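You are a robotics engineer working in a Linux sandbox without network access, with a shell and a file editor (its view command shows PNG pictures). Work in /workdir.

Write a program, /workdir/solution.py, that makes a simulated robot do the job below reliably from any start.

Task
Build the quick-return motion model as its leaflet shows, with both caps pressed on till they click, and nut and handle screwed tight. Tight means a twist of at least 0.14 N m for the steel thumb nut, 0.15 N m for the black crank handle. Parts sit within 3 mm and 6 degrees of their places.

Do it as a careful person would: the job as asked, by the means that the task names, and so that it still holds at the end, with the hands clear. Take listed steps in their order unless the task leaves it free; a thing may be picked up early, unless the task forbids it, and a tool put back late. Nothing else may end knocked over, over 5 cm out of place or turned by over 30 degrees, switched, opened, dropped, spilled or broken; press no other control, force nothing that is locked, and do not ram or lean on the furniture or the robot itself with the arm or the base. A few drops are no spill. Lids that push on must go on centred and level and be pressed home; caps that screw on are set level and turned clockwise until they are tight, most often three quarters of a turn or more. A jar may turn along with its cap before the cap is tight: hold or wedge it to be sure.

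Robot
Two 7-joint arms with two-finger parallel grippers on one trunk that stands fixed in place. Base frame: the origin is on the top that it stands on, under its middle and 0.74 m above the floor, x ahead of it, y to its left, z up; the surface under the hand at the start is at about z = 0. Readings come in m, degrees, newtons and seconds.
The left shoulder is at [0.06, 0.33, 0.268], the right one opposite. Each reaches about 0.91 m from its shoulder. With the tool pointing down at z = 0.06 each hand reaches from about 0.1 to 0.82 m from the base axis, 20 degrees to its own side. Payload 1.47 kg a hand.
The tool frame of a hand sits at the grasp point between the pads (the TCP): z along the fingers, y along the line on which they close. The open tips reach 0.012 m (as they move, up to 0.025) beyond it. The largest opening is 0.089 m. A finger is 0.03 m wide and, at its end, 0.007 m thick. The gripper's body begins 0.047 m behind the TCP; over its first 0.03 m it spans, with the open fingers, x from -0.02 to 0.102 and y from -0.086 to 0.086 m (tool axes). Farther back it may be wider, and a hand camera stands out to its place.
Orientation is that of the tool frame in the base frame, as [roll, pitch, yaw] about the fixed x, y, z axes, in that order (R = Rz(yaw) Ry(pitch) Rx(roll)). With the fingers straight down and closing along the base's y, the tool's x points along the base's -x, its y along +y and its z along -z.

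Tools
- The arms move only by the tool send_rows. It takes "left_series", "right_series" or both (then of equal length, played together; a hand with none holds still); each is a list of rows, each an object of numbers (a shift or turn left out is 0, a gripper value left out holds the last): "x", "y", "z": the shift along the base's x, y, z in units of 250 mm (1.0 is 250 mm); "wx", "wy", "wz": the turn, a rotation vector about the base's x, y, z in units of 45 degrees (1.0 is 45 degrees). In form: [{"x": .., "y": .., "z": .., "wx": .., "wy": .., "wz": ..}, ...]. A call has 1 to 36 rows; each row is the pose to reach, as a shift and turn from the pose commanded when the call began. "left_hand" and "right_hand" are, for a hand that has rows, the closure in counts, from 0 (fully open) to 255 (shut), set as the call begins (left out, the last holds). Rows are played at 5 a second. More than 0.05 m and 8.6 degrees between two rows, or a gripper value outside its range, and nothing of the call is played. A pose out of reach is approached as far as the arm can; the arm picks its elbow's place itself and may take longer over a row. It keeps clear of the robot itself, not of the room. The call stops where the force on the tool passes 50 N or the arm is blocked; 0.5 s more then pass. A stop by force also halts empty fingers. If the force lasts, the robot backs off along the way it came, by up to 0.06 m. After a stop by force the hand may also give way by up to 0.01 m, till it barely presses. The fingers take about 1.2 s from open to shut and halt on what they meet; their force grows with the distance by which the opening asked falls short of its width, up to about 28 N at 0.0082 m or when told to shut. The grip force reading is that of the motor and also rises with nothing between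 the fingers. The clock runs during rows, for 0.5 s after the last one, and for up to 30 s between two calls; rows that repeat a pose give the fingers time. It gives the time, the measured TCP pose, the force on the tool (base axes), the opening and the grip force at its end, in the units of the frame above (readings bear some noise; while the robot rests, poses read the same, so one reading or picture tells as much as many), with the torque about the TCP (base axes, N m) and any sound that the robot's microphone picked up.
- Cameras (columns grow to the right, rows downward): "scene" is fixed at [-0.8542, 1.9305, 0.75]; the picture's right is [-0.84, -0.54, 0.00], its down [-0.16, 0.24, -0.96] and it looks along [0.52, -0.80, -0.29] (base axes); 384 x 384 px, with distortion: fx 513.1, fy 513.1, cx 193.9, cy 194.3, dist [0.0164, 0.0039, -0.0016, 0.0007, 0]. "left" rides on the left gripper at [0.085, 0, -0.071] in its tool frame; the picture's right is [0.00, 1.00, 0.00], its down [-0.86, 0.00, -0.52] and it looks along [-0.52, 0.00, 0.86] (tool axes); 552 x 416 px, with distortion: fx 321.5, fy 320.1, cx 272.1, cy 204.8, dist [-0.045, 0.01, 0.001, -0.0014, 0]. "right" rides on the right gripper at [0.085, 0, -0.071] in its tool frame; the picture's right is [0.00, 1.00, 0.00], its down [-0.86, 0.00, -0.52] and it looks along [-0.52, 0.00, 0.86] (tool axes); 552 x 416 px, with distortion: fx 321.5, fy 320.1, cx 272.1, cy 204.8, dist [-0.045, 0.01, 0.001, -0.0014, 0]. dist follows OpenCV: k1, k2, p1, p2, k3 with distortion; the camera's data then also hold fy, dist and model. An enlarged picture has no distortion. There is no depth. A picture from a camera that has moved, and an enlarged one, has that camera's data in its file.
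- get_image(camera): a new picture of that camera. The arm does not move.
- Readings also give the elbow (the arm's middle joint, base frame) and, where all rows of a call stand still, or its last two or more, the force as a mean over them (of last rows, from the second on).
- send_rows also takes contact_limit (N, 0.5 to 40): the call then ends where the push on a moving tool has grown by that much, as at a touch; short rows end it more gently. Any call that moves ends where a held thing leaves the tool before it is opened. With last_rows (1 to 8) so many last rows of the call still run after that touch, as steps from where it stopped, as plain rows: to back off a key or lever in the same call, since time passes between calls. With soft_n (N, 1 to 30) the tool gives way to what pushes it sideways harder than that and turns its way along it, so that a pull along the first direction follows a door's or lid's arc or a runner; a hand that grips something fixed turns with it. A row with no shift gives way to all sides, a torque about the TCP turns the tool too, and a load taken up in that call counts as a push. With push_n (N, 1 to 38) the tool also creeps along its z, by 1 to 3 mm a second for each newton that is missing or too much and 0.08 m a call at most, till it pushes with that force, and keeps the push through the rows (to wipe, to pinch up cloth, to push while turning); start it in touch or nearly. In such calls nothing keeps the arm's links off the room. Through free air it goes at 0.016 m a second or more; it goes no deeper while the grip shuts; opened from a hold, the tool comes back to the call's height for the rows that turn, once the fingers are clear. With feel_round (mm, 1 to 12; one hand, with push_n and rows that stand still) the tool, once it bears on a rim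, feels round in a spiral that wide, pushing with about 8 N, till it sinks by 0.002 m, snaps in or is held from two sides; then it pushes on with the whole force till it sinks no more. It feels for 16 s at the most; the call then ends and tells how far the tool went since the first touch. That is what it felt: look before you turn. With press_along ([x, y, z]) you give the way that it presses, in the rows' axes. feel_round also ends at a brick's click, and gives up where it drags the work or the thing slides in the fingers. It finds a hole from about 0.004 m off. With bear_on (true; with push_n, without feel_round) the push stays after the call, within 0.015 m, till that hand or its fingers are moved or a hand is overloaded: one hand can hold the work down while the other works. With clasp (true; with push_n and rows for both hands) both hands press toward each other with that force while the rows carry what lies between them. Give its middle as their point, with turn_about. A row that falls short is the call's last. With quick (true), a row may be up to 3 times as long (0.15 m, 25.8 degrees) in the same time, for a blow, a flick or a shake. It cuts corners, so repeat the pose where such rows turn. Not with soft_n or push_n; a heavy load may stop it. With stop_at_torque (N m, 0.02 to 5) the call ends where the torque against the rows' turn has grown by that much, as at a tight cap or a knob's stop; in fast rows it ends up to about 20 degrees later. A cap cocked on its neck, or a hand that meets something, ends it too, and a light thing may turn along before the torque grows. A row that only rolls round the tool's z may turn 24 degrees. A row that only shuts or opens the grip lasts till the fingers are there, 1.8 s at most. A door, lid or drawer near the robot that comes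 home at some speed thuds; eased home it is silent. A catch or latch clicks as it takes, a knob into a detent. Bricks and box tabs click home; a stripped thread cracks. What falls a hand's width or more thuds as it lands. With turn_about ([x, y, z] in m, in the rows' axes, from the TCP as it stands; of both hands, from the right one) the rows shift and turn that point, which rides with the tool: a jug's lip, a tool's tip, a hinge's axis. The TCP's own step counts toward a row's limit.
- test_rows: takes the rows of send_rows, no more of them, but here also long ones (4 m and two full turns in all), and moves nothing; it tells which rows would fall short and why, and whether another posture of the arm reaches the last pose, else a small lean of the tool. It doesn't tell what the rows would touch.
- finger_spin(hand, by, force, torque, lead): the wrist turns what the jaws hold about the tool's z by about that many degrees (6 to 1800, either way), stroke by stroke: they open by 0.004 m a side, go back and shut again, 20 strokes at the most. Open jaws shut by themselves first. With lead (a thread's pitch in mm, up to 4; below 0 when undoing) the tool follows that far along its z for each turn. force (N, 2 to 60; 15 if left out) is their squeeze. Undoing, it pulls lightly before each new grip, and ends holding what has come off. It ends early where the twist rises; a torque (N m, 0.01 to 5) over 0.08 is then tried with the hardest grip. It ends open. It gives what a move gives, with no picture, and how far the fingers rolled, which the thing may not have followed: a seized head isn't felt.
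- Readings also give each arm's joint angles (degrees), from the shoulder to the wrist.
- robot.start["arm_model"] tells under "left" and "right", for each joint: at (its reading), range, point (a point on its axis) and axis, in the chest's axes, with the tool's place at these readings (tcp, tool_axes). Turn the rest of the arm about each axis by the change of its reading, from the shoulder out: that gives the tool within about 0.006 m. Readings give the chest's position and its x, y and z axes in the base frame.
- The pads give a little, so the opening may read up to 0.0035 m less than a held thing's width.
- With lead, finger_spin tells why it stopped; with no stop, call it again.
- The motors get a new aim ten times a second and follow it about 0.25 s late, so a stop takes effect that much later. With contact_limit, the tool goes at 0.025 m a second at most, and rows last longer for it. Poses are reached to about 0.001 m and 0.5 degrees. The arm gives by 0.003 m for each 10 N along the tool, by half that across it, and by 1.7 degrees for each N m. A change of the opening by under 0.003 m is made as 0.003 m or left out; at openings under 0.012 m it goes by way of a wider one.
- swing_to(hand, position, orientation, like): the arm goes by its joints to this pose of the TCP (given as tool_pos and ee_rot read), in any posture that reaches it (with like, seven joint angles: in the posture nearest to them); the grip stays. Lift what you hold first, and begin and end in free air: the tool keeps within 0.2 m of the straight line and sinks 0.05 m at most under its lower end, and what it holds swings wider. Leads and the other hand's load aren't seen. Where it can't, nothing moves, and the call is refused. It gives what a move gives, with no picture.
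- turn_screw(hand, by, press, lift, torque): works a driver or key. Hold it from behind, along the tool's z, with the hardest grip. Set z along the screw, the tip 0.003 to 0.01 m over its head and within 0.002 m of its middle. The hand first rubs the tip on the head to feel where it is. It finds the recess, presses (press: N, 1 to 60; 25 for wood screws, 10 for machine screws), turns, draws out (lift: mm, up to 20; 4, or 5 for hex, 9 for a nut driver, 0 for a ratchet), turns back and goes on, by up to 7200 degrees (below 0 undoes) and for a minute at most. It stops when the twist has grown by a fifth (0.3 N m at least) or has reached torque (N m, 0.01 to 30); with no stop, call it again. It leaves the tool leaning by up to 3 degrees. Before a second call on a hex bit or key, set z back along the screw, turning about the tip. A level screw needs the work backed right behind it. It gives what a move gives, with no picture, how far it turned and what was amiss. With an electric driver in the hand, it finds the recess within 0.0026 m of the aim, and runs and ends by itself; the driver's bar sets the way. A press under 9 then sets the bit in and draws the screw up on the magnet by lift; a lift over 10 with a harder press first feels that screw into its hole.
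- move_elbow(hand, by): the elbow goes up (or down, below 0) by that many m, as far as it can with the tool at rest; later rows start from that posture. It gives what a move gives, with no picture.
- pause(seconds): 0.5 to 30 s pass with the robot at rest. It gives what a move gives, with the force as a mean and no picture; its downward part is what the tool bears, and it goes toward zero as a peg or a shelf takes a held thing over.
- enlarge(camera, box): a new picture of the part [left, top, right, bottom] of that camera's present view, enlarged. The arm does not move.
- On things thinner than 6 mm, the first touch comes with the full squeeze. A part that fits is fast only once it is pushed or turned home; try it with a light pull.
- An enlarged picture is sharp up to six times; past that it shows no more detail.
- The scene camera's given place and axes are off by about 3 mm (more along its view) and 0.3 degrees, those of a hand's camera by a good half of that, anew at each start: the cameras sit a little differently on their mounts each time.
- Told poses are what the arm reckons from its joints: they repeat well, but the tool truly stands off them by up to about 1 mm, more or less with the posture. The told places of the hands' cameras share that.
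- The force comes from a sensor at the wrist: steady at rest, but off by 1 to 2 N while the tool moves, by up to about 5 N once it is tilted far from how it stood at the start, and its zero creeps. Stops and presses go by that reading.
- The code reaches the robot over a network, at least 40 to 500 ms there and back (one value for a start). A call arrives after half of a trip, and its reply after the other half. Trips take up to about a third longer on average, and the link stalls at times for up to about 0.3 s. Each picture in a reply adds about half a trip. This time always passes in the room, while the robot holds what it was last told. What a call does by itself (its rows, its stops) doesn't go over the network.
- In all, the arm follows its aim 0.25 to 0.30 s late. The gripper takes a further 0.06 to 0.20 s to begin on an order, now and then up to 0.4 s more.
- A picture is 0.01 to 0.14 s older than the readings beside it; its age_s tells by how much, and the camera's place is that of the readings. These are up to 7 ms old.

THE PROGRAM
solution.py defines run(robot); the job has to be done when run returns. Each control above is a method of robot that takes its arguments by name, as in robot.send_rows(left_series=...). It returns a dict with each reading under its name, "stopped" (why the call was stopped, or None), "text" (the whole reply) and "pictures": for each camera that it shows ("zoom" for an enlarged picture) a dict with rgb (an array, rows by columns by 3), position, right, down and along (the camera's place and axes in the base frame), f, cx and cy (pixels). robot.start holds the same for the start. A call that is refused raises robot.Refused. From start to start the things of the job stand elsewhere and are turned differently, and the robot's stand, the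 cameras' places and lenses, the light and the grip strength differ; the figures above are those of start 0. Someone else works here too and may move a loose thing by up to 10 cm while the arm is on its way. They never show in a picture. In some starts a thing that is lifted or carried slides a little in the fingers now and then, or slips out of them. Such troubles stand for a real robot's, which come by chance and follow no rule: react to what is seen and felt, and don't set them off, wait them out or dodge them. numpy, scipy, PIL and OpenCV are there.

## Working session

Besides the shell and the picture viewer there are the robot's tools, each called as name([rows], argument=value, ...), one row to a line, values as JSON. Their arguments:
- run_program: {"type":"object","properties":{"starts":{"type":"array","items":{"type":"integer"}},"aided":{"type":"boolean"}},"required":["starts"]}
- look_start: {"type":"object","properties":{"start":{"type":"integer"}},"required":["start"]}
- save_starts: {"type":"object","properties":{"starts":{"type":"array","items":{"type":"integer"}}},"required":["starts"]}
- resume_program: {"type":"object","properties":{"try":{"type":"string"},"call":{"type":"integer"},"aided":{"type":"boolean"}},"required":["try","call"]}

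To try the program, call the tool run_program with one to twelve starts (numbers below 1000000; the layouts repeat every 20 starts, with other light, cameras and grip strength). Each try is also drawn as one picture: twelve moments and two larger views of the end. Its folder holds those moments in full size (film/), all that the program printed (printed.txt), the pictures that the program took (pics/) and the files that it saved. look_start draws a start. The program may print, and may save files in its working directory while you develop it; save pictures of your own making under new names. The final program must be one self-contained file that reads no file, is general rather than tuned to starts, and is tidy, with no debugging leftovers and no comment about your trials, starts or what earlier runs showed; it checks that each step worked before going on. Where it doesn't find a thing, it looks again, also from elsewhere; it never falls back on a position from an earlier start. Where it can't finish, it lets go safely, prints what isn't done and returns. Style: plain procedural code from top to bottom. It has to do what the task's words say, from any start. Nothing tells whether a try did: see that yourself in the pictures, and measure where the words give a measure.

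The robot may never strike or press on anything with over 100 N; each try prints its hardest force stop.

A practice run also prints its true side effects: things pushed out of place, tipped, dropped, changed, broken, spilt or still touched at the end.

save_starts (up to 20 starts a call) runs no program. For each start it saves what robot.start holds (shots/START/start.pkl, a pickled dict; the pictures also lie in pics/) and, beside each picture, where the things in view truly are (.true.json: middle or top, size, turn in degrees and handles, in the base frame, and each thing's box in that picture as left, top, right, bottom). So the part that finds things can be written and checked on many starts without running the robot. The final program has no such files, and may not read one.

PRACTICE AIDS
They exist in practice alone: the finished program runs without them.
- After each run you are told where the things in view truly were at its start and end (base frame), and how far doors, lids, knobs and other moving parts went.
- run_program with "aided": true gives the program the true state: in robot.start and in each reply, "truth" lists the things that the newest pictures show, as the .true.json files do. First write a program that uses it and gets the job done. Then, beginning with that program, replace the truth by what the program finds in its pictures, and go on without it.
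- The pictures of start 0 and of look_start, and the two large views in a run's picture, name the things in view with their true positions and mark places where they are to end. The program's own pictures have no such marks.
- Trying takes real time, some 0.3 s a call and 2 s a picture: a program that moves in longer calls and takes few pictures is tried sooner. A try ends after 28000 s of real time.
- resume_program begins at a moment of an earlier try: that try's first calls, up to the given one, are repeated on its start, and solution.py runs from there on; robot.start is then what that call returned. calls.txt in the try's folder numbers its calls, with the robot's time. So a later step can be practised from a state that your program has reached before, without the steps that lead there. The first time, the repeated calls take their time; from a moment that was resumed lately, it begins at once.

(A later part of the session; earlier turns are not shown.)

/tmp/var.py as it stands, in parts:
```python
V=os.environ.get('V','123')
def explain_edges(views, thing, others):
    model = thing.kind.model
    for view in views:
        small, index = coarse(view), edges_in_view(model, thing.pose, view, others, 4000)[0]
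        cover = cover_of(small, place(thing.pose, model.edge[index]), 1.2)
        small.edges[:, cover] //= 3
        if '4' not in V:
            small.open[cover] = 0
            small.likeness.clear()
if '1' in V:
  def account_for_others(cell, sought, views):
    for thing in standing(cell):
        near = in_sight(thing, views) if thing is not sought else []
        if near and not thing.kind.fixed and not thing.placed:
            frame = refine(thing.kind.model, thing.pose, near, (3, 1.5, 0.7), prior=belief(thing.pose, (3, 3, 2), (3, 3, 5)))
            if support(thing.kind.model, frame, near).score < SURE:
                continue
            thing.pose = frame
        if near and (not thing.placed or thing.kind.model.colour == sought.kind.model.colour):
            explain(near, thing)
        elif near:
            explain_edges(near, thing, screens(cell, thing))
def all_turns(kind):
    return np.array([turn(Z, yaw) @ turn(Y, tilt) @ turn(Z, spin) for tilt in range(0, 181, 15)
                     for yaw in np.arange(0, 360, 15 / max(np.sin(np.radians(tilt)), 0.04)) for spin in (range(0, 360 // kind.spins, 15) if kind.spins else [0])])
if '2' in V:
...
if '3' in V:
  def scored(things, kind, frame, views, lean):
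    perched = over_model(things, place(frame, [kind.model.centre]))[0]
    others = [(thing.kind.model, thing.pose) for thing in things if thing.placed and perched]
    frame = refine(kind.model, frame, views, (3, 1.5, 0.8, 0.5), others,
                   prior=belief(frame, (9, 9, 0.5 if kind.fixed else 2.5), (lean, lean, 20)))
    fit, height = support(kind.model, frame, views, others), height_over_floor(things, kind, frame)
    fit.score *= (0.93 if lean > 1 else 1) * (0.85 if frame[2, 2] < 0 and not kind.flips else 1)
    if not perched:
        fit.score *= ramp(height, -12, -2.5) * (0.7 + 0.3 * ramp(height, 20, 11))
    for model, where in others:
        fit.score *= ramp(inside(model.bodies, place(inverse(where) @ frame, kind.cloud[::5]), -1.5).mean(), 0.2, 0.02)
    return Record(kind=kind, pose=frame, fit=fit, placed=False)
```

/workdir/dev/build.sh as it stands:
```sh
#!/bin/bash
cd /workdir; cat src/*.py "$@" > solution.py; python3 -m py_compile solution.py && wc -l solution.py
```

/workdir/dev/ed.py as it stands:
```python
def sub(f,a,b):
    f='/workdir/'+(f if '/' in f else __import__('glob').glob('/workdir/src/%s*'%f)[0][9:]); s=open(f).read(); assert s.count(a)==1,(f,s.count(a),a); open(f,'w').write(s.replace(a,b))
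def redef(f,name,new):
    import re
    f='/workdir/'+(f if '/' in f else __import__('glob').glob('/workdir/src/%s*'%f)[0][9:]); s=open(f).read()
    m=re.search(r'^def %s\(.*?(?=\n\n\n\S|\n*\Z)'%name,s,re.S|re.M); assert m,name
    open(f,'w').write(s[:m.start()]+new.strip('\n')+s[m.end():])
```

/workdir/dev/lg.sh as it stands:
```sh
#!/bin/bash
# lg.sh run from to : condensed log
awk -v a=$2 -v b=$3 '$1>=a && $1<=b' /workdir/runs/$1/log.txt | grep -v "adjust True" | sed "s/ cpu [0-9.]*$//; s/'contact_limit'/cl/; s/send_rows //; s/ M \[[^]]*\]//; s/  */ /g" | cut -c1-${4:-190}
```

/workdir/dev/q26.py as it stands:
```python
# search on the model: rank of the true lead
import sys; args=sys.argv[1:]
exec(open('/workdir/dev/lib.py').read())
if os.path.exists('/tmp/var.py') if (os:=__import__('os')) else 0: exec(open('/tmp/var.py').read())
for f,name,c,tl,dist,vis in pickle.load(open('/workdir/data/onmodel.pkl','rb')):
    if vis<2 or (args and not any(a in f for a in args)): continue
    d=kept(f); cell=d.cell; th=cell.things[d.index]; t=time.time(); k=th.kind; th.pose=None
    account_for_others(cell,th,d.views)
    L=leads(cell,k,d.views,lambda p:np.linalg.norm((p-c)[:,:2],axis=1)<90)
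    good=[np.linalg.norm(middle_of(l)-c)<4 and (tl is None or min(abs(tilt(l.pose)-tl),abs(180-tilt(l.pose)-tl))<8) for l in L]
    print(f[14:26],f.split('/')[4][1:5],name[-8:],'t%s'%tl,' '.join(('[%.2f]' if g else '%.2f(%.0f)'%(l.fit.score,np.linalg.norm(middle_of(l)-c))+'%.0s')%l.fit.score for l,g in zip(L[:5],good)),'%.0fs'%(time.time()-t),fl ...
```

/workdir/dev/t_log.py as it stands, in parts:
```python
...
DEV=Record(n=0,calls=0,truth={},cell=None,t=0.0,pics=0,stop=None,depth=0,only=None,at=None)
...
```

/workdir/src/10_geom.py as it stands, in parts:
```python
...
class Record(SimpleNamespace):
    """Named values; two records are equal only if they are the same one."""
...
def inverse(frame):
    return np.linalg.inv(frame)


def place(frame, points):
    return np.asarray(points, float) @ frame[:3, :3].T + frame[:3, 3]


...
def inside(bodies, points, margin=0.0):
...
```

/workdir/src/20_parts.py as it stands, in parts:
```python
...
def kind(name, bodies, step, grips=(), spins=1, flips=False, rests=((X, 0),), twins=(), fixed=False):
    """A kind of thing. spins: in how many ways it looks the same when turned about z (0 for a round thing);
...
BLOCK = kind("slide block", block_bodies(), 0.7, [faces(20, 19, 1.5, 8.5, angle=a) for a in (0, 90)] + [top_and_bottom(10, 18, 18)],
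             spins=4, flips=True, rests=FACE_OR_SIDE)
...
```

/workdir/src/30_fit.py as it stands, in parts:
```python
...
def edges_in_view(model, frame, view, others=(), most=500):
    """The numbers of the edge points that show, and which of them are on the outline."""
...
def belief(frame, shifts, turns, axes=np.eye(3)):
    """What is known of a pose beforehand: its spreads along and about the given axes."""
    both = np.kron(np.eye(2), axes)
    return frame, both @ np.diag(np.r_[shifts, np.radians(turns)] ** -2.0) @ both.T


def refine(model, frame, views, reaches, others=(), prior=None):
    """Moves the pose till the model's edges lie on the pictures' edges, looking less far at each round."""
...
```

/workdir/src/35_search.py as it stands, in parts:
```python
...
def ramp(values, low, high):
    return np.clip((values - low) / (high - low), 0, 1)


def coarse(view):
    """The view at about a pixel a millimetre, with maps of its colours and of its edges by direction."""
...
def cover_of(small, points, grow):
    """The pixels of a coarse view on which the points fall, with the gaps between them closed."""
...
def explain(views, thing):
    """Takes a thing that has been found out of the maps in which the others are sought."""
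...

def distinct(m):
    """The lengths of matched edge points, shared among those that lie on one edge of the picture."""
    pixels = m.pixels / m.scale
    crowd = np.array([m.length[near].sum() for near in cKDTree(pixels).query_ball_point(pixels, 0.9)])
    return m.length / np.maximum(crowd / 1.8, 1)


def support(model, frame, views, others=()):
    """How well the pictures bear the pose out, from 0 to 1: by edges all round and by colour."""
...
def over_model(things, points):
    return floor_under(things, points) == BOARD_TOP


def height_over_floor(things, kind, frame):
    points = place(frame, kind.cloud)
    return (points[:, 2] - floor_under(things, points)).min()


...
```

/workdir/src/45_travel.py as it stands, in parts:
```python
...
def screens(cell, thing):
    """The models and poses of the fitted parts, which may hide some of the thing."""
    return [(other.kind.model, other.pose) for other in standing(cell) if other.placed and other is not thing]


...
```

```bash
cd /workdir && cat src/70_job.py
```

```text
# ---------------------------------------------------------------- the seats on the motion board

def placed(cell, kind):
    return [thing for thing in cell.things if thing.placed and thing.kind is kind]


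def seat_of(cell, kind, number):
    """Where the part belongs, as things now stand.

    marks: the points that decide the place; bases: the parts that carry them; depth: how far the part goes down
    from the first touch; lean: how far the tool may lean; short: how far the part may slide down by itself;
    proud: how high it stands till it is made fast; play: how far it may lie off along its own axes;
    sag, slant: how much lower and how far turned it may look while it is loose;
    entry, cant: the shift and turn with which it is first set on; hold_down: the force that steadies the slotted arm;
    release: how far the fingers open to let go.
    """
    def seat(at, level, angle, marks, depth, bases=(), **special):
        usual = dict(lean=32, short=2, proud=0, play=(0, 0, 0), sag=0, slant=5, entry=np.zeros(3), cant=np.eye(3),
                     hold_down=0, release=6)
        return Record(pose=cell.board.pose @ pose((*at, level), turn(Z, angle)), depth=depth, **usual | special,
                      marks=place(cell.board.pose, [(*spot, z) for spot, z in marks]),
                      bases=[thing for base in bases for thing in placed(cell, base)])

    def spot_on(base, point):
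        return place(inverse(cell.board.pose) @ placed(cell, base)[0].pose, point)[:2]

    on_board, fastener = cell.board.pose[:3, :2], dict(lean=8, short=0, play=(5, 5, 0), slant=10)
    if kind is WHEEL:
        return seat(AXLE, WHEEL_LEVEL, 90, [(AXLE, 33), (TIMING_HOLE, BOARD_TOP)], 16)
    if kind is PIN:
        hole = spot_on(WHEEL, (-33, 0, 8))
        return seat(TIMING_HOLE, 8, 0, [(hole, 27), (AXLE, 37)], 19, [WHEEL], lean=47, short=13,
                    entry=on_board @ (hole - TIMING_HOLE))
    if kind is RAIL:
        x = RAIL_TRACKS[number]
        return seat((x, RAIL_MIDDLE), BOARD_TOP, 90, [((x, RAIL_MIDDLE + y), 26) for y in (-48, 48)], 12)
    if kind is DOUBLE_ARROW:
        pegs = [(np.add(ARROW_PLACE, (0, y)), 23) for y in (-22, 22)]
        return seat(ARROW_PLACE, BOARD_TOP, 90, pegs, 9, lean=47, short=4)
    if kind is CURVED_ARROW:
        return seat(AXLE, BOARD_TOP, 0, [(polar(64, angle, AXLE), 23) for angle in (-125, -80)], 9, short=4, release=4)
    if kind is NUT:
        return seat(PIVOT, 45, 0, [(PIVOT, 53)], 10, proud=8, **fastener)
    crank = spot_on(WHEEL, (CRANK, 0, 38))
    if kind is ARM:
        return seat(PIVOT, ARM_LEVEL, heading(crank - PIVOT), [(PIVOT, 53), (crank, 53)], 20, [WHEEL])
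    if kind is HANDLE:
        return seat(crank, 47, 0, [(crank, 54)], 10, [WHEEL], proud=3, **fastener)
    tip = spot_on(ARM, (ARM_LENGTH, 0, 23))
    if kind is BLOCK:
        return seat(crank, ARM_LEVEL, heading(tip - PIVOT), [(crank, 53)], 20, [WHEEL, ARM], lean=17, short=5)
    ram = np.array([RAM_TRACK, 0]) if kind is RAM else spot_on(RAM, (0, 0, 44))
    linked = np.array([ram[0], tip[1] - np.sqrt(LINK_LENGTH ** 2 - (ram[0] - tip[0]) ** 2)])
    if kind is RAM:
        marks = [(tip, 57)] + [((x, linked[1]), 30) for x in RAIL_TRACKS]
        return seat(linked, BOARD_TOP, 90, marks, 14, [ARM], short=6, play=(10, 0, 0))
    if kind is LINK:
        return seat((tip + linked) / 2, LINK_LEVEL, heading(tip - linked), [(tip, 57), (ram, 57)], 17, [ARM, RAM],
                    entry=on_board @ (ram - linked), cant=turn(np.cross(on_board @ unit(tip - linked), Z), 4.5),
                    hold_down=15, sag=4, slant=9)
    if number == 0:
        return seat(tip, 52, 0, [(tip, 57)], 8, [ARM, LINK], proud=2, hold_down=34, **fastener)
    return seat(ram, 52, 0, [(ram, 57)], 8, [RAM], proud=2, **fastener)


def nearest_place(seat, frame):
    """The seat's pose, slid toward the frame as far as its play allows."""
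    return seat.pose @ pose(np.clip(place(inverse(seat.pose), frame[:3, 3]), np.negative(seat.play), seat.play))


def sits_on(seat, thing, distance):
    """Whether the part lies within the distance of its seat."""
    frame = nearest_place(seat, thing.pose)
    sag = np.clip(place(frame, thing.kind.model.centre)[2] - middle_of(thing)[2], 0, seat.sag)
    return same_pose(thing.kind, shifted(thing.pose, sag * Z), frame, distance, seat.slant)


def fit_built(thing, frame, views, others):
    """The merit and the pose of a part of the model that stood at the frame, and may have slid or turned as it is free to."""
    model, best = thing.kind.model, (-1, frame)
    spreads = ((2, 2, 1), (0.15, 0.15, 0.5)) if thing.kind is BOARD else ((1, 1, 0.7), (0.4, 0.4, 1.5))
    for step in (0, -1, 1, -2, 2, -3, 3, -4, 4)[:1 if thing.kind is BOARD else None]:
        guess = frame @ (pose(3 * step * X) if thing.kind is RAM else pose(axes=turn(Z, step * 100 / model.radius)))
        fit = refine(model, guess, views, (2, 1, 0.5, 0.3), others, belief(guess, *spreads))
        best = max(best, (support(model, fit, views, others).edges - 0.04 * (step != 0), fit), key=lambda pair: pair[0])
        if best[0] > 0.6:
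            break
    return best


def refit_assembly(cell, bases, views):
    """Fits the motion board and the given parts on it to the views; tells whether they are as expected.

    If the part that was fitted last is amiss, its step is opened again.
    """
    built = [thing for thing in standing(cell) if thing.placed or thing is cell.board]

    def fit_all(shift):
        poses, merits = {thing: shifted(thing.pose, shift) for thing in built}, []
        for thing in [cell.board] + bases:
            others = [(other.kind.model, poses[other]) for other in built if other is not thing and other.placed]
            merit, frame = fit_built(thing, poses[thing], views, others)
            change = frame @ inverse(poses[thing])
            poses.update({other: change @ poses[other] for other in (built if thing is cell.board else [thing])})
            merits.append(merit)
        return merits[1:] or merits, poses

    merits, poses = fit_all(np.zeros(3))
    if np.mean(merits) < 0.45:
        merits, poses = max([(merits, poses)] + [fit_all(shift) for shift in (3 * X, -3 * X, 3 * Y, -3 * Y)],
                            key=lambda fit: np.mean(fit[0]))
    if min(merits) > 0.28:
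        for thing, frame in poses.items():
            thing.pose = frame
    elif len(bases) > 1 and bases[-1] is cell.latest and merits[0] > 0.45:
        cell.latest.placed = False
    return min(merits) > 0.28


def views_of_seat(cell, hand, tool, marks, margin):
    """Two pictures of the marks from poses near the given one of the tool."""
    ahead, options = unit(tool[:3, 0] * (1, 1, 0)), []
    points = (marks[:, None] + 6 * np.array([X, -X, Y, -Y, Z / 2, -Z])).reshape(-1, 3)
    for x, y, z in itertools.product(range(-75, 76, 25), (0, -25, 25, -45, 45, -70, 70), (20, 45, 75)):
        stop = shifted(tool, x * ahead + y * np.cross(Z, ahead) + z * Z)
        options.append((1.5 * share_in_view(hand, stop, points) - np.linalg.norm((x, y, z)) / 300, hand, stop))
    return two_views(cell, options, marks, margin, 4.5)


def find_board_again(cell):
    x, y = cell.board.pose[:2, 3]
    for spots in ([(x + 50, y - 90, 0), (x + 50, y + 90, 0)], [(380, cell.middle + y, 20) for y in (-250, 0, 250)]):
        if find_board(cell, overviews(cell, spots)):
            return True
    return False


# ---------------------------------------------------------------- fitting the parts

FASTENERS, SCREWED, TIGHT, PITCH = (CAP, NUT, HANDLE), (NUT, HANDLE), 0.22, 1.0


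def seating_now(cell, hand, seat):
    """The way to seat the part as it is held, with more leeway than when the grasp was chosen."""
    seat = altered(seat, short=seat.short + 2, lean=seat.lean + 6)
    return seating(hand, hand.load.kind, hand.in_hand, hand.grip_width, seat,
                   surroundings(standing(cell), seat.pose[:3, 3]), reach_checker(cell))


def canted(seat, tool):
    return turned_about(tool, seat.pose[:3, 3], seat.cant)


def line_up(cell, hand, number):
    """Brings the held part to just above its seat; gives the seat and the tool's pose at it, or None."""
    def tool_at_seat():
        return seat.pose @ way.alike @ inverse(hand.in_hand)

    kind = hand.load.kind
    seat = seat_of(cell, kind, number)
    way = seating_now(cell, hand, seat)
    if way is None:
        return None
    views = views_of_seat(cell, hand, shifted(tool_at_seat(), seat.depth * Z), seat.marks, 24)
    if len(views) < 2:
        return None
    if not refit_assembly(cell, seat.bases, views):
        find_board_again(cell)
        return None
    seat = seat_of(cell, kind, number)
    above = seat.entry + (seat.depth + 5) * Z
    if not travel(cell, hand, shifted(tool_at_seat(), above + 10 * Z), tool_at_seat()):
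        return None
    measure_load(cell, hand)
    way = seating_now(cell, hand, seat)
    if way is None:
        return None
    tool, seat.short = tool_at_seat(), way.short
    if turn_size(tool[:3, :3] @ hand.tool[:3, :3].T) > 3 and not travel(cell, hand, shifted(tool, above + 10 * Z), tool):
        return None
    return (seat, tool) if adjust(cell, hand, shifted(canted(seat, tool), above)) else None


def wiggle(cell, hand, angle):
    """Turns the held part a little about its axis and back, pressing it lightly down."""
    axes, middle = hand.tool[:3, :3], place(hand.tool @ hand.in_hand, (0, 0, 0))
    move(cell, hand, turned_about(hand.tool, middle, turn(Z, angle)), 1, push_n=3, press_along=[0, 0, -1],
         stop_at_torque=0.08)
    move(cell, hand, turned_about(hand.tool, middle, axes @ hand.tool[:3, :3].T), 1, rest=8, push_n=4,
         press_along=[0, 0, -1])


def probe(cell, hand, goal, shifts):
    """Lowers the held part to the goal, shifted by the first of the shifts with which it doesn't land on something.

    It gives that shift, or None.
    """
    rise = (hand.tool[2, 3] - goal[2, 3]) * Z
    for shift in shifts:
        if np.any(shift):
            adjust(cell, hand, shifted(goal, shift + rise))
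        if advance(cell, hand, shifted(goal, shift), -Z, 20, 6) < 1.6:
            return shift
        adjust(cell, hand, shifted(goal, shift + rise))
    return None


def set_in(cell, hand, seat, tool):
    """Starts a part that has two things to join: it enters the one that can move, and draws it into line with the other."""
    along, across = 1.7 * seat.pose[:3, :2].T
    shifts = [0 * along, along, -along, 2 * along, -2 * along]
    first = probe(cell, hand, shifted(canted(seat, tool), seat.entry + 13 * Z), shifts[:3] + [across, -across] + shifts[3:])
    if first is None:
        return False
    adjust(cell, hand, shifted(canted(seat, tool), first + 13 * Z))
    if hand.load.kind is LINK:
        second = probe(cell, hand, shifted(canted(seat, tool), first + 8 * Z), shifts)
        return second is not None and adjust(cell, hand, shifted(tool, first + second + 8 * Z))
    return True


def slide_on(cell, hand, seat, tool):
    """Lowers the held part onto its seat, feeling for it if it catches; tells whether it went on.

    The pins that take the link and the caps give way to feeling, so for them a fresh look is tried first.
    """
    def height():
        return hand.tool[2, 3] - tool[2, 3] - seat.short - seat.proud

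    kind = hand.load.kind
    if (kind is LINK or np.linalg.norm(seat.entry) > 0.4) and not set_in(cell, hand, seat, tool):
        return False
    advance(cell, hand, shifted(tool, (seat.short - 2) * Z), -Z, 30, 5)
    for _ in range(2):
        if height() > 2:
            press(cell, hand, 10, 10)
        if height() > 3 and (kind not in (LINK, CAP) or cell.misses > 1):
            press(cell, hand, 10, 1, feel_round=3)
    for angle in (8, -8) if kind is BLOCK else ():
        if -0.5 < height() < 4:
            wiggle(cell, hand, angle)
    return height() < 2.5


def steady_arm(cell, hand, seat):
    """Has the other hand bear on the slotted arm beside its pivot, so that it can't tip when its far end is pressed."""
    helper, way = other_hand(cell, hand), seating_now(cell, hand, seat)
    joints = reach(cell, hand, seat.pose @ way.alike @ inverse(hand.in_hand), hand.width, spare=SPARE)
    angle = None if joints is None else steadying(hand, joints, hand.width, helper, bearing_postures(cell, helper))
    if angle is None or not travel(cell, helper, bearing_pose(cell, angle, HOVER), bearing_pose(cell, angle, 0), 1):
        return False
    if not refit_assembly(cell, [], [look(cell, helper, place(cell.board.pose, [(*PIVOT, 40)]), 50, 3.5)]):
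        find_board_again(cell)
        return False
    set_fingers(cell, helper, 0)
    helper.bearing = True
    if not adjust(cell, helper, bearing_pose(cell, angle, 30)):
        return False
    advance(cell, helper, bearing_pose(cell, angle, -2), -Z, 14, 8)
    for force in (8, 15, 22, 27, 31, 34):
        if force <= seat.hold_down:
            bear_down(cell, helper, force)
    return abs(helper.tool[2, 3] - bearing_pose(cell, angle, 0)[2, 3]) < 3 and helper.force[2] > seat.hold_down - 8


def press_on(cell, hand, seat):
    """Presses on the top of a cap with the finger tips till it clicks; tells whether it did."""
    top = pose(place(seat.pose, (0, 0, 13)) + finger_tip(0) * Z, pointing_down(heading(hand.tool[:3, 0])))
    move(cell, hand, shifted(hand.tool, 28 * Z), 5)
    set_fingers(cell, hand, 0)
    if adjust(cell, hand, shifted(top, 10 * Z)):
        hand.bearing = True
        advance(cell, hand, shifted(top, -2 * Z), -Z, 14, 4)
        for force in (8, 12, 16, 20, 24, 28, 31, 34, 37):
            if "snap" not in cell.heard:
                bear_down(cell, hand, force)
    return "snap" in cell.heard


def screw_on(cell, hand, seat):
    """Turns the held nut or handle down; tells whether it got tight, and notes whether the strokes were cut short."""
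    level = (seat.pose @ inverse(hand.in_hand))[2, 3]
    release(hand)
    for _ in range(6):
        reply = take_readings(cell, cell.robot.finger_spin(hand=hand.name, by=1800, force=25, torque=TIGHT, lead=PITCH))
        if reply["stopped"] or hand.tool[2, 3] < level - 3:
            break
    tight = "torque" in str(reply["stopped"])
    cell.cut_short = bool(reply["stopped"]) and not tight
    return tight


def make_fast(cell, hand, seat):
    """Lets go of the part on its seat, screwing or pressing it home if it is a fastener; tells whether it is fast."""
    kind = hand.load.kind
    fast = kind not in SCREWED or screw_on(cell, hand, seat)
    let_go(cell, hand, hand.grip_width + seat.release)
    fast = press_on(cell, hand, seat) if kind is CAP else fast
    lift_off(cell, hand)
    return fast


def true_pose(cell, thing, frame, views):
    """The pose of a part on the model that the views bear out best, from the given one upward, and its merit."""
    model, others = thing.kind.model, screens(cell, thing)
    guesses = [shifted(frame, rise * Z) for rise in (0, 4, 8, 13)]
    if model.radius > 30:
        guesses += [turned_about(frame, place(frame, (end, *model.centre[1:])), turn(frame[:3, 1], side * 450 / model.radius))
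                    for end, side in zip(model.bounds[:, 0], (-0.5, 0.5))]
    guesses += [frame @ pose(x * X) for x in (-7, -3.5, 3.5, 7) if thing.kind is RAM]
    fits = [refine(model, guess, views, (2, 1, 0.5, 0.3), others, belief(guess, (2, 2, 2), (2, 2, 3))) for guess in guesses]
    merits = [support(model, fit, views, others).edges - 0.03 * (number > 0) for number, fit in enumerate(fits)]
    return fits[np.argmax(merits)], max(merits)


def check_seated(cell, hand, thing, seat):
    """Looks whether the part sits on its seat, and notes where it is; one that felt tight has the benefit of the doubt."""
    kind = thing.kind
    views = views_of_seat(cell, hand, shifted(hand.tool, -45 * Z), place(seat.pose, kind.cloud[::len(kind.cloud) // 9]), 8)
    thing.pose, merit = true_pose(cell, thing, seat.pose, views) if len(views) == 2 else (seat.pose, 0)
    if merit < 0.3:
        thing.pose = seat.pose
        return kind in FASTENERS
    if not sits_on(seat, thing, 2.8):
        return False
    frame, others = nearest_place(seat, thing.pose), screens(cell, thing)
    thing.pose = refine(kind.model, frame, views, (2, 1, 0.5, 0.3), others, belief(frame, (1.5, 1.5, 0.1), (0.1, 0.1, 2)))
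    return True


def judge(cell, hand, thing, seat, fast):
    """Notes whether the part that the hand has let go is in its place; the click vouches for a cap."""
    if fast or thing.kind in SCREWED:
        thing.pose = seat.pose
        thing.placed = (thing.kind is CAP or check_seated(cell, hand, thing, seat)) and fast


def attach(cell, hand, number):
    """Puts the held part on; gives its seat, or None if it didn't go on."""
    aim = line_up(cell, hand, number)
    if aim is None:
        return None
    seat, tool = aim
    cell.heard = ""
    if slide_on(cell, hand, seat, tool) or "snap" in cell.heard:
        return seat
    cell.misses += 1
    move(cell, hand, shifted(hand.tool, (seat.depth + 20) * Z), 4)
    measure_load(cell, hand)
    return None


def install(cell, hand, number):
    """Fits the held part, with the other hand's help where it is needed."""
    thing, helper = hand.load, other_hand(cell, hand)
    seat = seat_of(cell, thing.kind, number)
    seat = attach(cell, hand, number) if not seat.hold_down or steady_arm(cell, hand, seat) else None
    fast = seat is not None and make_fast(cell, hand, seat)
    if helper.bearing:
        lift_off(cell, helper)
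    if seat is not None:
        judge(cell, hand, thing, seat, fast)


def is_on_thread(thing, seat):
    return (thing.kind in SCREWED and thing.pose is not None
            and same_pose(thing.kind, thing.pose, nearest_place(seat, thing.pose), 10, 15))


def fetch(cell, thing, seat):
    """Finds the part and picks it up, or shifts it if it can't be picked up; tells whether there is still hope.

    A nut or handle on its thread is turned on if that was cut short, and else taken off again.
    """
    if not (is_on_thread(thing, seat) and sum(hand.fumbles for hand in cell.hands) < 3) and not locate(cell, thing):
        return False
    if thing.kind not in FASTENERS and sits_on(seat, thing, 2.2):
        thing.pose, thing.placed = nearest_place(seat, thing.pose), True
        return True
    plan = plan_pick(cell, thing, seat)
    if not cell.cramped and (plan is None or plan.hand.fumbles) and \
            min(np.linalg.norm((middle_of(thing) - hand.points[0])[:2]) for hand in cell.hands) < 260:
        cell.cramped = True
        plan = plan_pick(cell, thing, seat)
    if plan is None:
        return shove(cell, thing)
    hand = plan.hand
    if not grip(cell, thing, plan):
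        hand.fumbles += 1
    elif is_on_thread(thing, seat) and cell.cut_short:
        judge(cell, hand, thing, seat, make_fast(cell, hand, seat))
    else:
        if is_on_thread(thing, seat):
            take_readings(cell, cell.robot.finger_spin(hand=hand.name, by=-1800, force=40, torque=2 * TIGHT, lead=-PITCH))
        lift(cell, hand)
    return True


def next_move(cell, thing, number):
    """Does what the part's state calls for; tells whether there is still hope of fitting it."""
    hand, seat = holder_of(cell, thing), seat_of(cell, thing.kind, number)
    busy = next((arm for arm in cell.hands if arm.load not in (None, thing)), None)
    if busy is not None:
        put_down(cell, busy)
    elif hand is None:
        return fetch(cell, thing, seat)
    elif seating_now(cell, hand, seat) is not None:
        install(cell, hand, number)
    elif abs(hand.in_hand[1, 2]) < 0.5 or not hand_over(cell, hand, seat):
        put_down(cell, hand)
    return True


STEPS = ((WHEEL, 0), (PIN, 0), (ARM, 0), (BLOCK, 0), (RAIL, 0), (RAIL, 1), (RAM, 0), (LINK, 0), (CAP, 0), (CAP, 1),
         (HANDLE, 0), (NUT, 0), (DOUBLE_ARROW, 0), (CURVED_ARROW, 0))


def open_steps(cell):
    """The steps of the leaflet that are still to do, in its order."""
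    return [(kind, number) for kind, number in STEPS if len(placed(cell, kind)) <= number]


def fit_part(cell, kind, number):
    """Fetches a part of the kind and fits it, trying again after a mishap; tells whether the work can go on."""
    thing = min((thing for thing in cell.things if thing.kind is kind and not thing.placed),
                key=lambda thing: thing.pose is None)
    cell.misses, cell.spots, cell.shoved, cell.cramped, cell.cut_short = 0, [], [], False, False
    for hand in cell.hands:
        hand.fumbles = 0
    for attempt in range(24):
        for hand in cell.hands if attempt % 6 == 0 else ():
            hand.shunned.clear()
        try:
            if not next_move(cell, thing, number):
                break
        except Slip as slip:
            clear_after_slip(cell, *slip.args)
        except cell.robot.Refused:
            continue
        if (kind, number) not in open_steps(cell)[:1]:
            cell.latest = thing if thing.placed else None
            return True
    return False


def clear_away(cell):
    """Puts down what a hand still holds, and takes both hands back from the work."""
    for hand in sorted(cell.hands, key=lambda hand: not hand.bearing):
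        hand.shunned.clear()
        with contextlib.suppress(Slip, cell.robot.Refused):
            if hand.bearing:
                lift_off(cell, hand)
            for _ in range(4):
                if hand.load is not None:
                    put_down(cell, hand)
            for goal in parking_poses(hand):
                if travel(cell, hand, goal):
                    break


def run(robot):
    cell = new_cell(robot)
    if take_stock(cell):
        for _ in range(len(STEPS) + 6):
            if not open_steps(cell) or not fit_part(cell, *open_steps(cell)[0]):
                break
    clear_away(cell)
    if open_steps(cell):
        print("Not fitted:", ", ".join(kind.name for kind, _ in open_steps(cell)))
    else:
        print("The model is built: both caps clicked, and the nut and the handle are tight.")
```

```bash
cd /workdir && cat > /tmp/e.py <<'EOF'
exec(open('/workdir/dev/ed.py').read())
sub('35','''def distinct(m):''','''def explain_edges(views, thing, others):
    """Takes only the edges of a thing out of the maps, since what is sought may lie on top of it."""
    model = thing.kind.model
    for view in views:
        small, index = coarse(view), edges_in_view(model, thing.pose, view, others, 4000)[0]
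        small.edges[:, cover_of(small, place(thing.pose, model.edge[index]), 1.2)] //= 3


def distinct(m):''')
redef('35','scored','''
def scored(things, kind, frame, views, lean):
    """The thing at a pose near the given one that is fitted to all the views, with its score.

    On the model it may be hidden in part by what has been fitted, but it can't lie inside that.
    """
    perched = over_model(things, place(frame, [kind.model.centre]))[0]
    others = [(thing.kind.model, thing.pose) for thing in things if thing.placed and perched]
    frame = refine(kind.model, frame, views, (3, 1.5, 0.8, 0.5), others,
                   belief(frame, (9, 9, 0.5 if kind.fixed else 2.5), (lean, lean, 20)))
    fit, height = support(kind.model, frame, views, others), height_over_floor(things, kind, frame)
    fit.score *= (0.93 if lean > 1 else 1) * (0.85 if frame[2, 2] < 0 and not kind.flips else 1)
    if not perched:
        fit.score *= ramp(height, -12, -2.5) * (0.7 + 0.3 * ramp(height, 20, 11))
    for model, where in others:
        fit.score *= ramp(inside(model.bodies, place(inverse(where) @ frame, kind.cloud[::5]), -1.5).mean(), 0.2, 0.02)
    return Record(kind=kind, pose=frame, fit=fit, placed=False)
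''')
sub('55','''            explain(near, thing)


def share''','''            explain(near, thing)
        elif near:
            explain_edges(near, thing, screens(cell, thing))


def share''')
EOF
python3 /tmp/e.py && mv /tmp/var.py /tmp/var_old.py && cat dev/lib.py | head -40 && sed -n 1,16p src/45_travel.py && dev/build.sh dev/t_log.py && time python3 dev/q26.py
```

```text
import glob,pickle,json,sys,time
for f in sorted(glob.glob('/workdir/src/*.py')): exec(compile(open(f).read(),f,'exec'))
def start_of(s): return pickle.load(open(f'/workdir/shots/{s}/start.pkl','rb'))
def truth_of(s):
    seen={}
    for c in ['scene','left','right']:
        for t in json.load(open(f'/workdir/shots/{s%20}/pics/000_{c}.true.json'))['things']: seen[(t['name'],tuple(t['centre']))]=t
    return list(seen.values())
np.set_printoptions(precision=2,suppress=True,linewidth=200)
def draw(view,items,k=1,others=(),im=None):
    if im is None: im=cv2.resize(np.clip(view.rgb[:,:,::-1],0,255).astype(np.uint8),None,fx=k,fy=k,interpolation=cv2.INTER_CUBIC)
    for model,T in items:
        idx,out=edges_in_view(model,T,view,others,most=3000)
        px=(project(view,place(T,model.edge[idx]))[0]+0.5)*k-0.5
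        for p,o in zip(px,out): cv2.circle(im,(int(round(p[0]*16)),int(round(p[1]*16))),12,(0,0,255) if o else (0,255,0),-1,cv2.LINE_AA,4)
    return im
def sheet(ims,cols=2,out='/workdir/v/a.png',k=1):
    H=max(i.shape[0] for i in ims); W=max(i.shape[1] for i in ims)
    ims=[cv2.copyMakeBorder(i,0,H-i.shape[0],0,W-i.shape[1],0) for i in ims]
    while len(ims)%cols: ims=ims+[np.zeros_like(ims[0])]
    im=np.vstack([np.hstack(ims[i:i+cols]) for i in range(0,len(ims),cols)])
    cv2.imwrite(out,cv2.resize(im,None,fx=k,fy=k,interpolation=cv2.INTER_AREA))
def bundle(make,p,obs,free,reaches,K,sig=0.1,quiet=False):
    """obs: [views,T,T0]; K 6x6 prior stiffness"""
    p0=dict(p)
    for reach in reaches:
        m=make(p); D=[]; key=lambda m: np.c_[m.edge,4*m.face_a,4*m.face_b]
        for k in free:
            q=dict(p); q[k]+=0.05; m2=make(q); d,i=cKDTree(key(m2)).query(key(m))
            dd=m2.edge[i]-m.edge; dd-=m2.tangent[i]*(dd*m2.tangent[i]).sum(1,keepdims=True); dd/=0.05
            dd[np.linalg.norm(dd,axis=1)>2.2]=0; D.append(dd)
        D=np.array(D).reshape(len(free),len(m.edge),3); n=len(free); N=n+6*len(obs); H=np.zeros((N,N)); g=np.zeros(N); blocks=[]
        for j,(vs,T,T0) in enumerate(obs):
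            c=place(T,m.centre); s=n+6*j; cols=np.r_[:n,s:s+6]
            for v in vs:
                idx,out=edges_in_view(m,T,v,most=3000)
                if len(idx)<5: continue
                r=match_edges(m,T,v,idx,reach)
                blocks.append((cols,np.c_[np.einsum('kmi,mi->mk',D[:,idx]@T[:3,:3].T,r.direction),r.direction,np.cross(r.points-c,r.direction)],r.miss,r.clear*np.minimum(r.length,1)))
            H[s:s+6,s:s+6]+=K; g[s:s+6]+=K@np.r_[place(T0,m.centre)-c,Rotation.from_matrix(T0[:3,:3]@T[:3,:3].T).as_rotvec()]
# ---------------------------------------------------------------- getting about

ASIDE = ((0, 110, 70), (90, 60, 110), (40, 240, 140))
PARKING = ((400, 340, 320), (350, 500, 320), (220, 620, 320), (330, 340, 440), (60, 700, 330), (470, 400, 420))


def standing(cell):
    """The things whose place is known and that no hand holds."""
    return [thing for thing in cell.things if thing.pose is not None and all(thing is not h.load for h in cell.hands)]


def screens(cell, thing):
    """The models and poses of the fitted parts, which may hide some of the thing."""
    return [(other.kind.model, other.pose) for other in standing(cell) if other.placed and other is not thing]


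2760 solution.py
020_start15/ 0163 de block t12 0.27(4) 0.26(14) 5s
022_start16/ 0318 ide rail t0 0.39(3) 0.24(20) 0.19(35) 0.18(19) 0.17(45) 8s
029_start0/k 0274 ide rail t0 [0.56] 0.23(17) 0.22(27) 0.21(20) 0.18(27) 7s
029_start0/k 0358 ram t0 [0.62] 0.33(14) 0.25(19) 0.21(15) 4s
029_start1/k 0373 link t7 [0.54] 0.18(35) 0.16(27) 4s
029_start1/k 0419 link t9 [0.43] 0.16(14) 0.13(32) 5s
029_start1/k 0468 link t8 [0.43] 0.22(12) 0.14(29) 0.12(14) 5s
029_start1/k 1122 push cap t2 0.24(30) 0.18(35) 0.15(40) 0.14(53) 3s
029_start1/k 1147 push cap t32 0.22(6) 0.15(39) 0.14(7) 0.14(19) 0.13(64) 3s
029_start1/k 1158 push cap t32 [0.39] 0.19(20) 0.13(36) 3s
029_start1/k 1176 push cap t32 0.32(2) 0.18(23) 0.14(40) 3s
029_start8/k 0437 push cap t0 [0.65] 3s
035_start46/ 0418 link t174 [0.54] 0.26(85) 0.25(27) 0.23(23) 0.19(18) 4s
035_start46/ 0647 le arrow t0 [0.76] 0.24(22) 0.23(18) 0.12(46) 0.12(23) 3s
036_start42/ 0248 ide rail t90 [0.51] 0.28(39) 0.23(29) 0.21(15) 0.19(19) 7s
036_start42/ 0263 ide rail t90 [0.45] 0.33(29) 0.31(32) 0.28(17) 0.28(39) 7s
036_start48/ 0180 tted arm t8 [0.55] 0.45(15) 0.14(35) 6s
046_start104 0179 tted arm t13 0.46(15) 0.29(7) 0.13(26) 7s
046_start106 0518 humb nut t0 0.14(62) 0.13(33) 4s
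048_start101 0184 de block t143 [0.52] 0.21(13) 5s
048_start101 0199 de block t143 [0.63] 5s
048_start101 0241 de block t143 [0.61] 0.20(21) 5s
048_start101 0245 de block t143 [0.54] 0.18(57) 5s
048_start101 0249 de block t143 [0.62] 5s
048_start101 0253 de block t143 [0.61] 0.14(58) 5s
048_start101 0327 de block t143 [0.56] 0.21(12) 5s
048_start101 0331 de block t143 [0.56] 0.15(18) 5s
048_start101 0335 de block t143 [0.64] 0.19(18) 6s
048_start101 0339 de block t143 [0.60] 0.23(64) 0.15(54) 5s
048_start114 0104 nk wheel t18 [0.47] 0.20(27) 0.15(20) 6s
048_start119 0676 ed arrow t13 [0.64] 0.35(20) 0.15(20) 7s
048_start119 0689 ed arrow t13 [0.66] 0.20(20) 6s
real	2m42.469s
user	2m55.210s
sys	0m2.139s
```

```bash
cd /workdir && ls runs/ | tail -12; ls runs/048_start101/c*.pkl; cat dev/t_log.py; dev/lg.sh 048_start101 150 200 170
```

```text
046_start106
046_start109
046_start110
047_start106
048_start101
048_start108
048_start111
048_start112
048_start113
048_start114
048_start116
048_start119
runs/048_start101/c0050.pkl
runs/048_start101/c0081.pkl
runs/048_start101/c0110.pkl
runs/048_start101/c0157.pkl

# ---- dev only
import pickle,time,sys,os,traceback
np.set_printoptions(precision=1,suppress=True,linewidth=200)
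DEV=Record(n=0,calls=0,truth={},cell=None,t=0.0,pics=0,stop=None,depth=0,only=None,at=None)
TN={'motion board':BOARD,'parts board':TRAY,'blue crank wheel':WHEEL,'orange timing pin':PIN,'yellow slotted arm':ARM,'brass slide block':BLOCK,'guide rail':RAIL,'green ram':RAM,'black link':LINK,'curved red arrow':CURVED_ARROW,'double red arrow':DOUBLE_ARROW,'white push cap':CAP,'steel thumb nut':NUT,'black crank handle':HANDLE}
KINDS={k.name:k for k in list(TN.values())+[REST,HOLDER]}
LOG=open('log.txt','w',buffering=1)
def say(*a): print('%4d %4.0f'%(DEV.calls,DEV.t),*a,file=LOG)
class Spy:
    def __init__(s,r): s.r=r; s.start=r.start; s.Refused=r.Refused
    def __getattr__(s,n):
        f=getattr(s.r,n)
        def g(**k):
            try: r=f(**k)
            except s.Refused as e: say('   REFUSED',n,str(e)[:200]); raise
            DEV.calls+=1; DEV.t=r.get('time',DEV.t); DEV.last=r
            if 'truth' in r:
                ts=r['truth']; DEV.truth=ts['things'] if isinstance(ts,dict) else ts
            extra={x:r[x] for x in r if x.split('_')[0] not in ('left','right','chest') and 'joints allow' not in x and x not in ('time','text','pictures','truth','stopped','chest position','chest axes','head pan, tilt')}
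            hp=(extra.get('hardest press of base, trunk or arm so far'),extra.get('stops so far'))
            if getattr(DEV,'hp',(None,None))==hp: extra.pop('hardest press of base, trunk or arm so far',0); extra.pop('stops so far',0)
            DEV.hp=hp
            if (r.get('stopped') or extra or n=='finger_spin' or 'push_n' in k) and n!='enlarge':
                h=k.get('hand') or ('left' if 'left_series' in k else 'right')
                say('   .',n,{x:v for x,v in k.items() if 'series' not in x and x not in ('like','position','orientation','press_along','soft_n','bear_on')},'|',(r.get('stopped') or '').replace('the force on the tool changed by as much as was asked','TOUCH').split('; the commanded')[0].replace('stopped in ','')[:160],{x:str(v)[:200] for x,v in extra.items() if not x.startswith('stopped')},'at',np.array(r[h+'_tool_pos'])*1000,'F',r[h+'_contact_force'],'M',r[h+'_moment'],'w %.1f'%(r[h+'_gripper_width']*1000),'rot',r[h+'_ee_rot'],r[h+'_joint angles'] if any('leant' in x for x in r) else '')
                if n=='finger_spin': say('     ',[l for l in r['text'].split('\n') if not l.startswith(('left_','right_','chest','time','head'))])
            return r
        return g
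def true_err(kind,frame):
    p=place(frame,kind.model.centre); tr=[t for t in DEV.truth if TN.get(t['name']) is kind]
    if not tr: return 'tilt %.0f'%tilt_of(frame)
    t=min(tr,key=lambda t:np.linalg.norm(np.array(t['centre'])*1000-p))
    return 'err %s tilt %.0f/%s'%(p-np.array(t['centre'])*1000,tilt_of(frame),t.get('tilt'))
def snap(name,views,items,others=()):
    ims=[]
    for v in views:
        k=min(1.5,620/v.rgb.shape[1]); im=cv2.resize(np.clip(v.rgb[:,:,::-1].astype(np.float32)*(0.75+0.25*v.free[...,None]),0,255).astype(np.uint8),None,fx=k,fy=k,interpolation=cv2.INTER_AREA)
        for m,T in items:
            i,o=edges_in_view(m,T,v,others,3000); px=(project(v,place(T,m.edge[i]))[0]+.5)*k-.5
            for p,q in zip(px,o): cv2.circle(im,(int(p[0]*16),int(p[1]*16)),11,(0,0,255) if q else (0,255,0),-1,cv2.LINE_AA,4)
        ims.append(im)
    if ims:
        H=max(i.shape[0] for i in ims); cv2.imwrite('s%04d_%s.jpg'%(DEV.calls,name.replace(' ','_')),np.hstack([cv2.copyMakeBorder(i,0,H-i.shape[0],0,4,0) for i in ims]))
def keep(name,views,**k):
    pickle.dump(dict(views=[dict(jpg=cv2.imencode('.png',np.clip(v.rgb.astype(np.float32)*0.7,0,255).astype(np.uint8))[1],camera=v.camera,focal=v.focal,centre=v.centre,free=cv2.imencode('.png',v.free)[1],distance=v.distance) for v in views],truth=DEV.truth,**k),open('k%04d_%s.pkl'%(DEV.calls,name.replace(' ','_')),'wb'))
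def state_of(cell): return [(t.kind.name,None if t.pose is None else t.pose.copy(),t.placed) for t in cell.things]
def wrap(name):
    def deco(w):
        f=globals()[name]; globals()[name]=lambda *a,**k:w(f,*a,**k)
    return deco
@wrap('photograph')
def _(f,*a):
    v=f(*a); DEV.views=getattr(DEV,'views',[])[-1:]+[v]; return v
@wrap('support')
def _(f,*a):
    DEV.fit=f(*a); return DEV.fit
@wrap('take_stock')
def _(f,cell):
    t=time.process_time(); r=f(cell); say('stock',r,'cpu %.0f'%(time.process_time()-t),'board',cell.board.pose[:3,3],'%.1f'%heading(cell.board.pose[:3,0]),'leaf',cell.leaflet[:2,3],[h.mount[:3,3]-LENS for h in cell.hands])
    return r
@wrap('find_leaflet')
def _(f,views,*a):
    keep('survey',views); return f(views,*a)
@wrap('inspect')
def _(f,cell,thing):
    t=time.process_time(); st=state_of(cell); r=f(cell,thing); fit=support(thing.kind.model,thing.pose,DEV.views)
    say(' inspect',thing.kind.name,r,middle_of(thing),'s%.2f'%fit.score,true_err(thing.kind,thing.pose),'cpu %.1f'%(time.process_time()-t))
    snap('insp_'+thing.kind.name,DEV.views,[(thing.kind.model,thing.pose)]); keep('insp_'+thing.kind.name,DEV.views,state=st,index=cell.things.index(thing),pose=thing.pose); return r
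@wrap('plan_pick')
def _(f,cell,thing,seat):
    t=time.process_time(); p=f(cell,thing,seat)
    say(' plan',None if p is None else '%s cost %.2f open +%d pitch %.0f lean %.0f yaw %.0f at %s'%(p.hand.name,p.cost,p.opening-p.width,lean_of(p.frame),lean_of(thing.pose@p.frame),heading((thing.pose@p.frame)[:3,0]),place(p.frame,(0,0,finger_tip(p.width)))),'cpu %.1f'%(time.process_time()-t)); return p
@wrap('grip')
def _(f,cell,thing,plan):
    r=f(cell,thing,plan); say(' grip',r,'w %.1f/%.1f'%(plan.hand.width,plan.width)); return r
@wrap('measure_load')
def _(f,cell,hand):
    old=getattr(hand,'in_hand',None); t=time.process_time(); r=f(cell,hand)
    if True:
        k=hand.load.kind; v=DEV.views[-1]
        say('  load e%.2f'%support(k.model,hand.in_hand,[v]).edges,'d',(place(hand.in_hand,k.model.centre)-place(old,k.model.centre)).round(2).tolist(),Rotation.from_matrix(hand.in_hand[:3,:3]@old[:3,:3].T).as_rotvec(degrees=True),true_err(k,hand.tool@hand.in_hand),'cpu %.1f'%(time.process_time()-t))
        snap('load_'+k.name,[v],[(k.model,hand.in_hand)]); keep('load_'+k.name,[v],kind=k.name,old=old,pose=hand.in_hand,width=hand.width,tool=hand.tool)
    else: say('  LOST')
    return r
@wrap('refit_assembly')
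def _(f,cell,bases,views):
    old={t:t.pose for t in [cell.board]+bases}; t0=time.process_time(); st=state_of(cell); r=f(cell,bases,views); pl=[(t.kind.model,t.pose) for t in cell.things if t.placed]
    say('  seat',r,*['%s e%.2f d%s'%(t.kind.name[-5:],support(t.kind.model,t.pose,views,[o for o in pl if o[1] is not t.pose]).edges,middle_of(t)-place(old[t],t.kind.model.centre)) for t in old],'cpu %.1f'%(time.process_time()-t0))
    snap('seat',views,[(t.kind.model,t.pose) for t in old],pl); keep('seat',views,state=st,bases=[cell.things.index(b) for b in bases]); return r
@wrap('advance')
def _(f,cell,hand,*a):
    r=f(cell,hand,*a); say('  advance left %.1f'%r,'F',hand.force,'off',(hand.tool[:2,3]-a[0][:2,3]).round(2).tolist()); return r
@wrap('travel')
def _(f,cell,hand,goal,*a):
    n=len(hand.shunned); r=f(cell,hand,goal,*a)
    if not r and len(hand.shunned)>n: say('  TRAVEL FAILED',hand.name,hand.tool[:3,3],'->',goal[:3,3],'lean %.0f yaw %.0f'%(lean_of(goal),heading(goal[:3,0])))
    return r
@wrap('check_seated')
def _(f,cell,hand,thing,seat):
    r=f(cell,hand,thing,seat); say(' seated',r,'e%.2f'%DEV.fit.edges,'d',middle_of(thing)-place(seat.pose,thing.kind.model.centre),'truth vs seat',true_err(thing.kind,seat.pose))
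    snap('seated_'+thing.kind.name,DEV.views,[(thing.kind.model,thing.pose)]); keep('seated_'+thing.kind.name,DEV.views,state=state_of(cell),index=cell.things.index(thing),seat=seat.pose); return r
@wrap('put_down')
def _(f,cell,hand):
    r=f(cell,hand); say(' put_down',r,hand.tool[:3,3],'lean %.0f'%lean_of(hand.tool)); return r
@wrap('slide_on')
def _(f,cell,hand,seat,tool):
    r=f(cell,hand,seat,tool); say('  slide_on',r,'short',seat.short,'height %.1f'%(hand.tool[2,3]-tool[2,3]-seat.short),'goal z %.1f'%tool[2,3],true_err(hand.load.kind,seat.pose)); return r
def checkpoint(cell,name):
    pickle.dump(dict(things=state_of(cell),cell={k:v for k,v in vars(cell).items() if k not in ('robot','hands','things','board','latest')},hands=[{k:v for k,v in vars(h).items() if k!='load'} for h in cell.hands],calls=DEV.calls),open(name,'wb'))
def restore(cell,name):
    d=pickle.load(open(name,'rb')); vars(cell).update(d['cell']); DEV.calls=DEV.at or d['calls']
    cell.things=[Record(kind=KINDS[n],pose=p,placed=q) for n,p,q in d['things']]; cell.board=[t for t in cell.things if t.kind is BOARD][0]
    for h,v in zip(cell.hands,d['hands']): vars(h).update(v)
@wrap('fit_part')
def _(f,cell,kind,number):
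    if len(placed(cell,kind))>number: return True
    if DEV.only is not None and kind not in DEV.only: return DEV.stop is None
    checkpoint(cell,'c%04d.pkl'%DEV.calls); say('STEP',kind.name,number); r=f(cell,kind,number)
    if not r: say('FAILED',kind.name)
    return r and kind is not DEV.stop
if os.path.exists('/workdir/dev/conf.py'): exec(open('/workdir/dev/conf.py').read())
@wrap('run')
def _(f,robot):
    robot=Spy(robot); t=time.time()
    if getattr(DEV,'resume',None):
        st=robot.start; robot.start=dict(pickle.load(open('/workdir/shots/0/start.pkl','rb')),**{k:v for k,v in st.items() if k!='pictures'})
        globals()['take_stock']=lambda cell:(restore(cell,DEV.resume),take_readings(cell,st),True)[-1]
    try: f(robot)
    except Exception: say(traceback.format_exc()); print('CRASH')
    say('END real %.0f cpu %.0f rss %d'%(time.time()-t,time.process_time(),__import__('resource').getrusage(0).ru_maxrss/1000))
@wrap('adjust')
def _(f,cell,hand,goal):
    r=f(cell,hand,goal); say('  adjust',r,'res',(hand.tool[:3,3]-goal[:3,3]).round(2).tolist(),'%.2f'%turn_size(hand.tool[:3,:3]@goal[:3,:3].T)); return r
@wrap('press_on')
def _(f,cell,hand,seat):
    r=f(cell,hand,seat); say('  press_on',r,'height %.1f'%(hand.tool[2,3]-finger_tip(0)-seat.pose[2,3]-13)); return r
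@wrap('steady_arm')
def _(f,cell,hand,seat):
    r=f(cell,hand,seat); hand=other_hand(cell,hand); say('  steady',r,hand.name,'height %.1f'%(hand.tool[2,3]-finger_tip(0)-placed(cell,ARM)[0].pose[2,3]-8),hand.force); return r
@wrap('true_pose')
def _(f,cell,thing,frame,views):
    r=f(cell,thing,frame,views); say('  true_pose e%.2f'%r[1],'d',place(r[0],thing.kind.model.centre)-place(frame,thing.kind.model.centre),Rotation.from_matrix(r[0][:3,:3]@frame[:3,:3].T).as_rotvec(degrees=True),true_err(thing.kind,r[0]),'arm',[t.get('tilt') for t in DEV.truth if 'slotted' in t['name']]); return r
@wrap('screw_on')
def _(f,cell,hand,*a):
    z=hand.tool[2,3]; r=f(cell,hand,*a); say('  screw_on',r,'sank %.1f'%(z-hand.tool[2,3])); return r
for nm in ('clear_after_slip','hand_over','shove','find_board_again','locate','set_in'):
    @wrap(nm)
    def _(f,*a,nm=nm):
        r=f(*a)
        if nm not in ('locate','set_in') or not r: say(' '+nm.upper(),r)
        return r
 157 243 true_pose e0.55 d [0.3 0.5 0.1] [0. 0.1 0.3] err [ 0.1 -0.1 -0.3] tilt 0/0 arm [0]
 157 243 seated True e0.56 d [0.3 0.5 0. ] truth vs seat err [-0.1 -0.6 -0.4] tilt 0/0
 157 243 STEP slide block 0
 161 251 inspect slide block True [290.6 290.2 13.2] s0.70 err [0.6 0.2 0.2] tilt 0/0
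 161 251 plan left cost 2.70 open +18 pitch 0 lean 0 yaw -7 at [0. 0. 4.5]
 167 266 advance left 0.2 F [ 0.1 -0.1 -0.4] off [0.15, -0.76]
 168 268 grip True w 19.9/20.0
 171 272 load e0.76 d [-0.16, -0.02, -0.03] [-0. 0.6 -0. ] err [ 0.3 -0.1 0.1] tilt 1/0
 175 276 seat True board e0.72 d[ 0.2 -0.4 0.8] wheel e0.66 d[ 0.1 -0.3 1. ] d arm e0.70 d[-0.2 -0.3 1. ]
 177 279 load e0.73 d [0.14, 0.13, 2.78] [ 0.5 5. -0.5] err [ 0.4 0.4 -0.2] tilt 5/5
 178 282 . swing_to {'hand': 'left'} | stopped (left hand): the held thing left the tool {} at [333.9 84.1 104.4] F [-0.3, -0.2, -0.2] w 0.0 rot [179.7, 4.7, -74.9] 
 180 286 CLEAR_AFTER_SLIP None
 184 290 inspect slide block False [333. 86.5 76.6] s0.04 err [36. 10.5 37.6] tilt 1/143
 195 309 inspect slide block False [353.1 73.2 34. ] s0.10 err [56.1 -2.8 -5. ] tilt 90/143
 199 321 inspect slide block False [344.6 100.6 25.7] s0.13 err [ 47.6 24.6 -13.3] tilt 93/143
```

```bash
cd /workdir && cat > dev/conf.py <<'EOF'
DEV.stop=BLOCK; DEV.resume='/workdir/runs/048_start101/c0157.pkl'; DEV.at=180
EOF
dev/build.sh dev/t_log.py; sed -n 176,184p runs/048_start101/calls.txt | cut -c1-150
```

```text
2760 solution.py
176 279.4 s swing_to
177 279.6 s enlarge
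178 281.8 s swing_to
179 284.4 s send_rows
180 286.4 s send_rows
181 288.2 s swing_to
182 288.6 s enlarge
183 290.5 s swing_to
184 290.8 s enlarge
```

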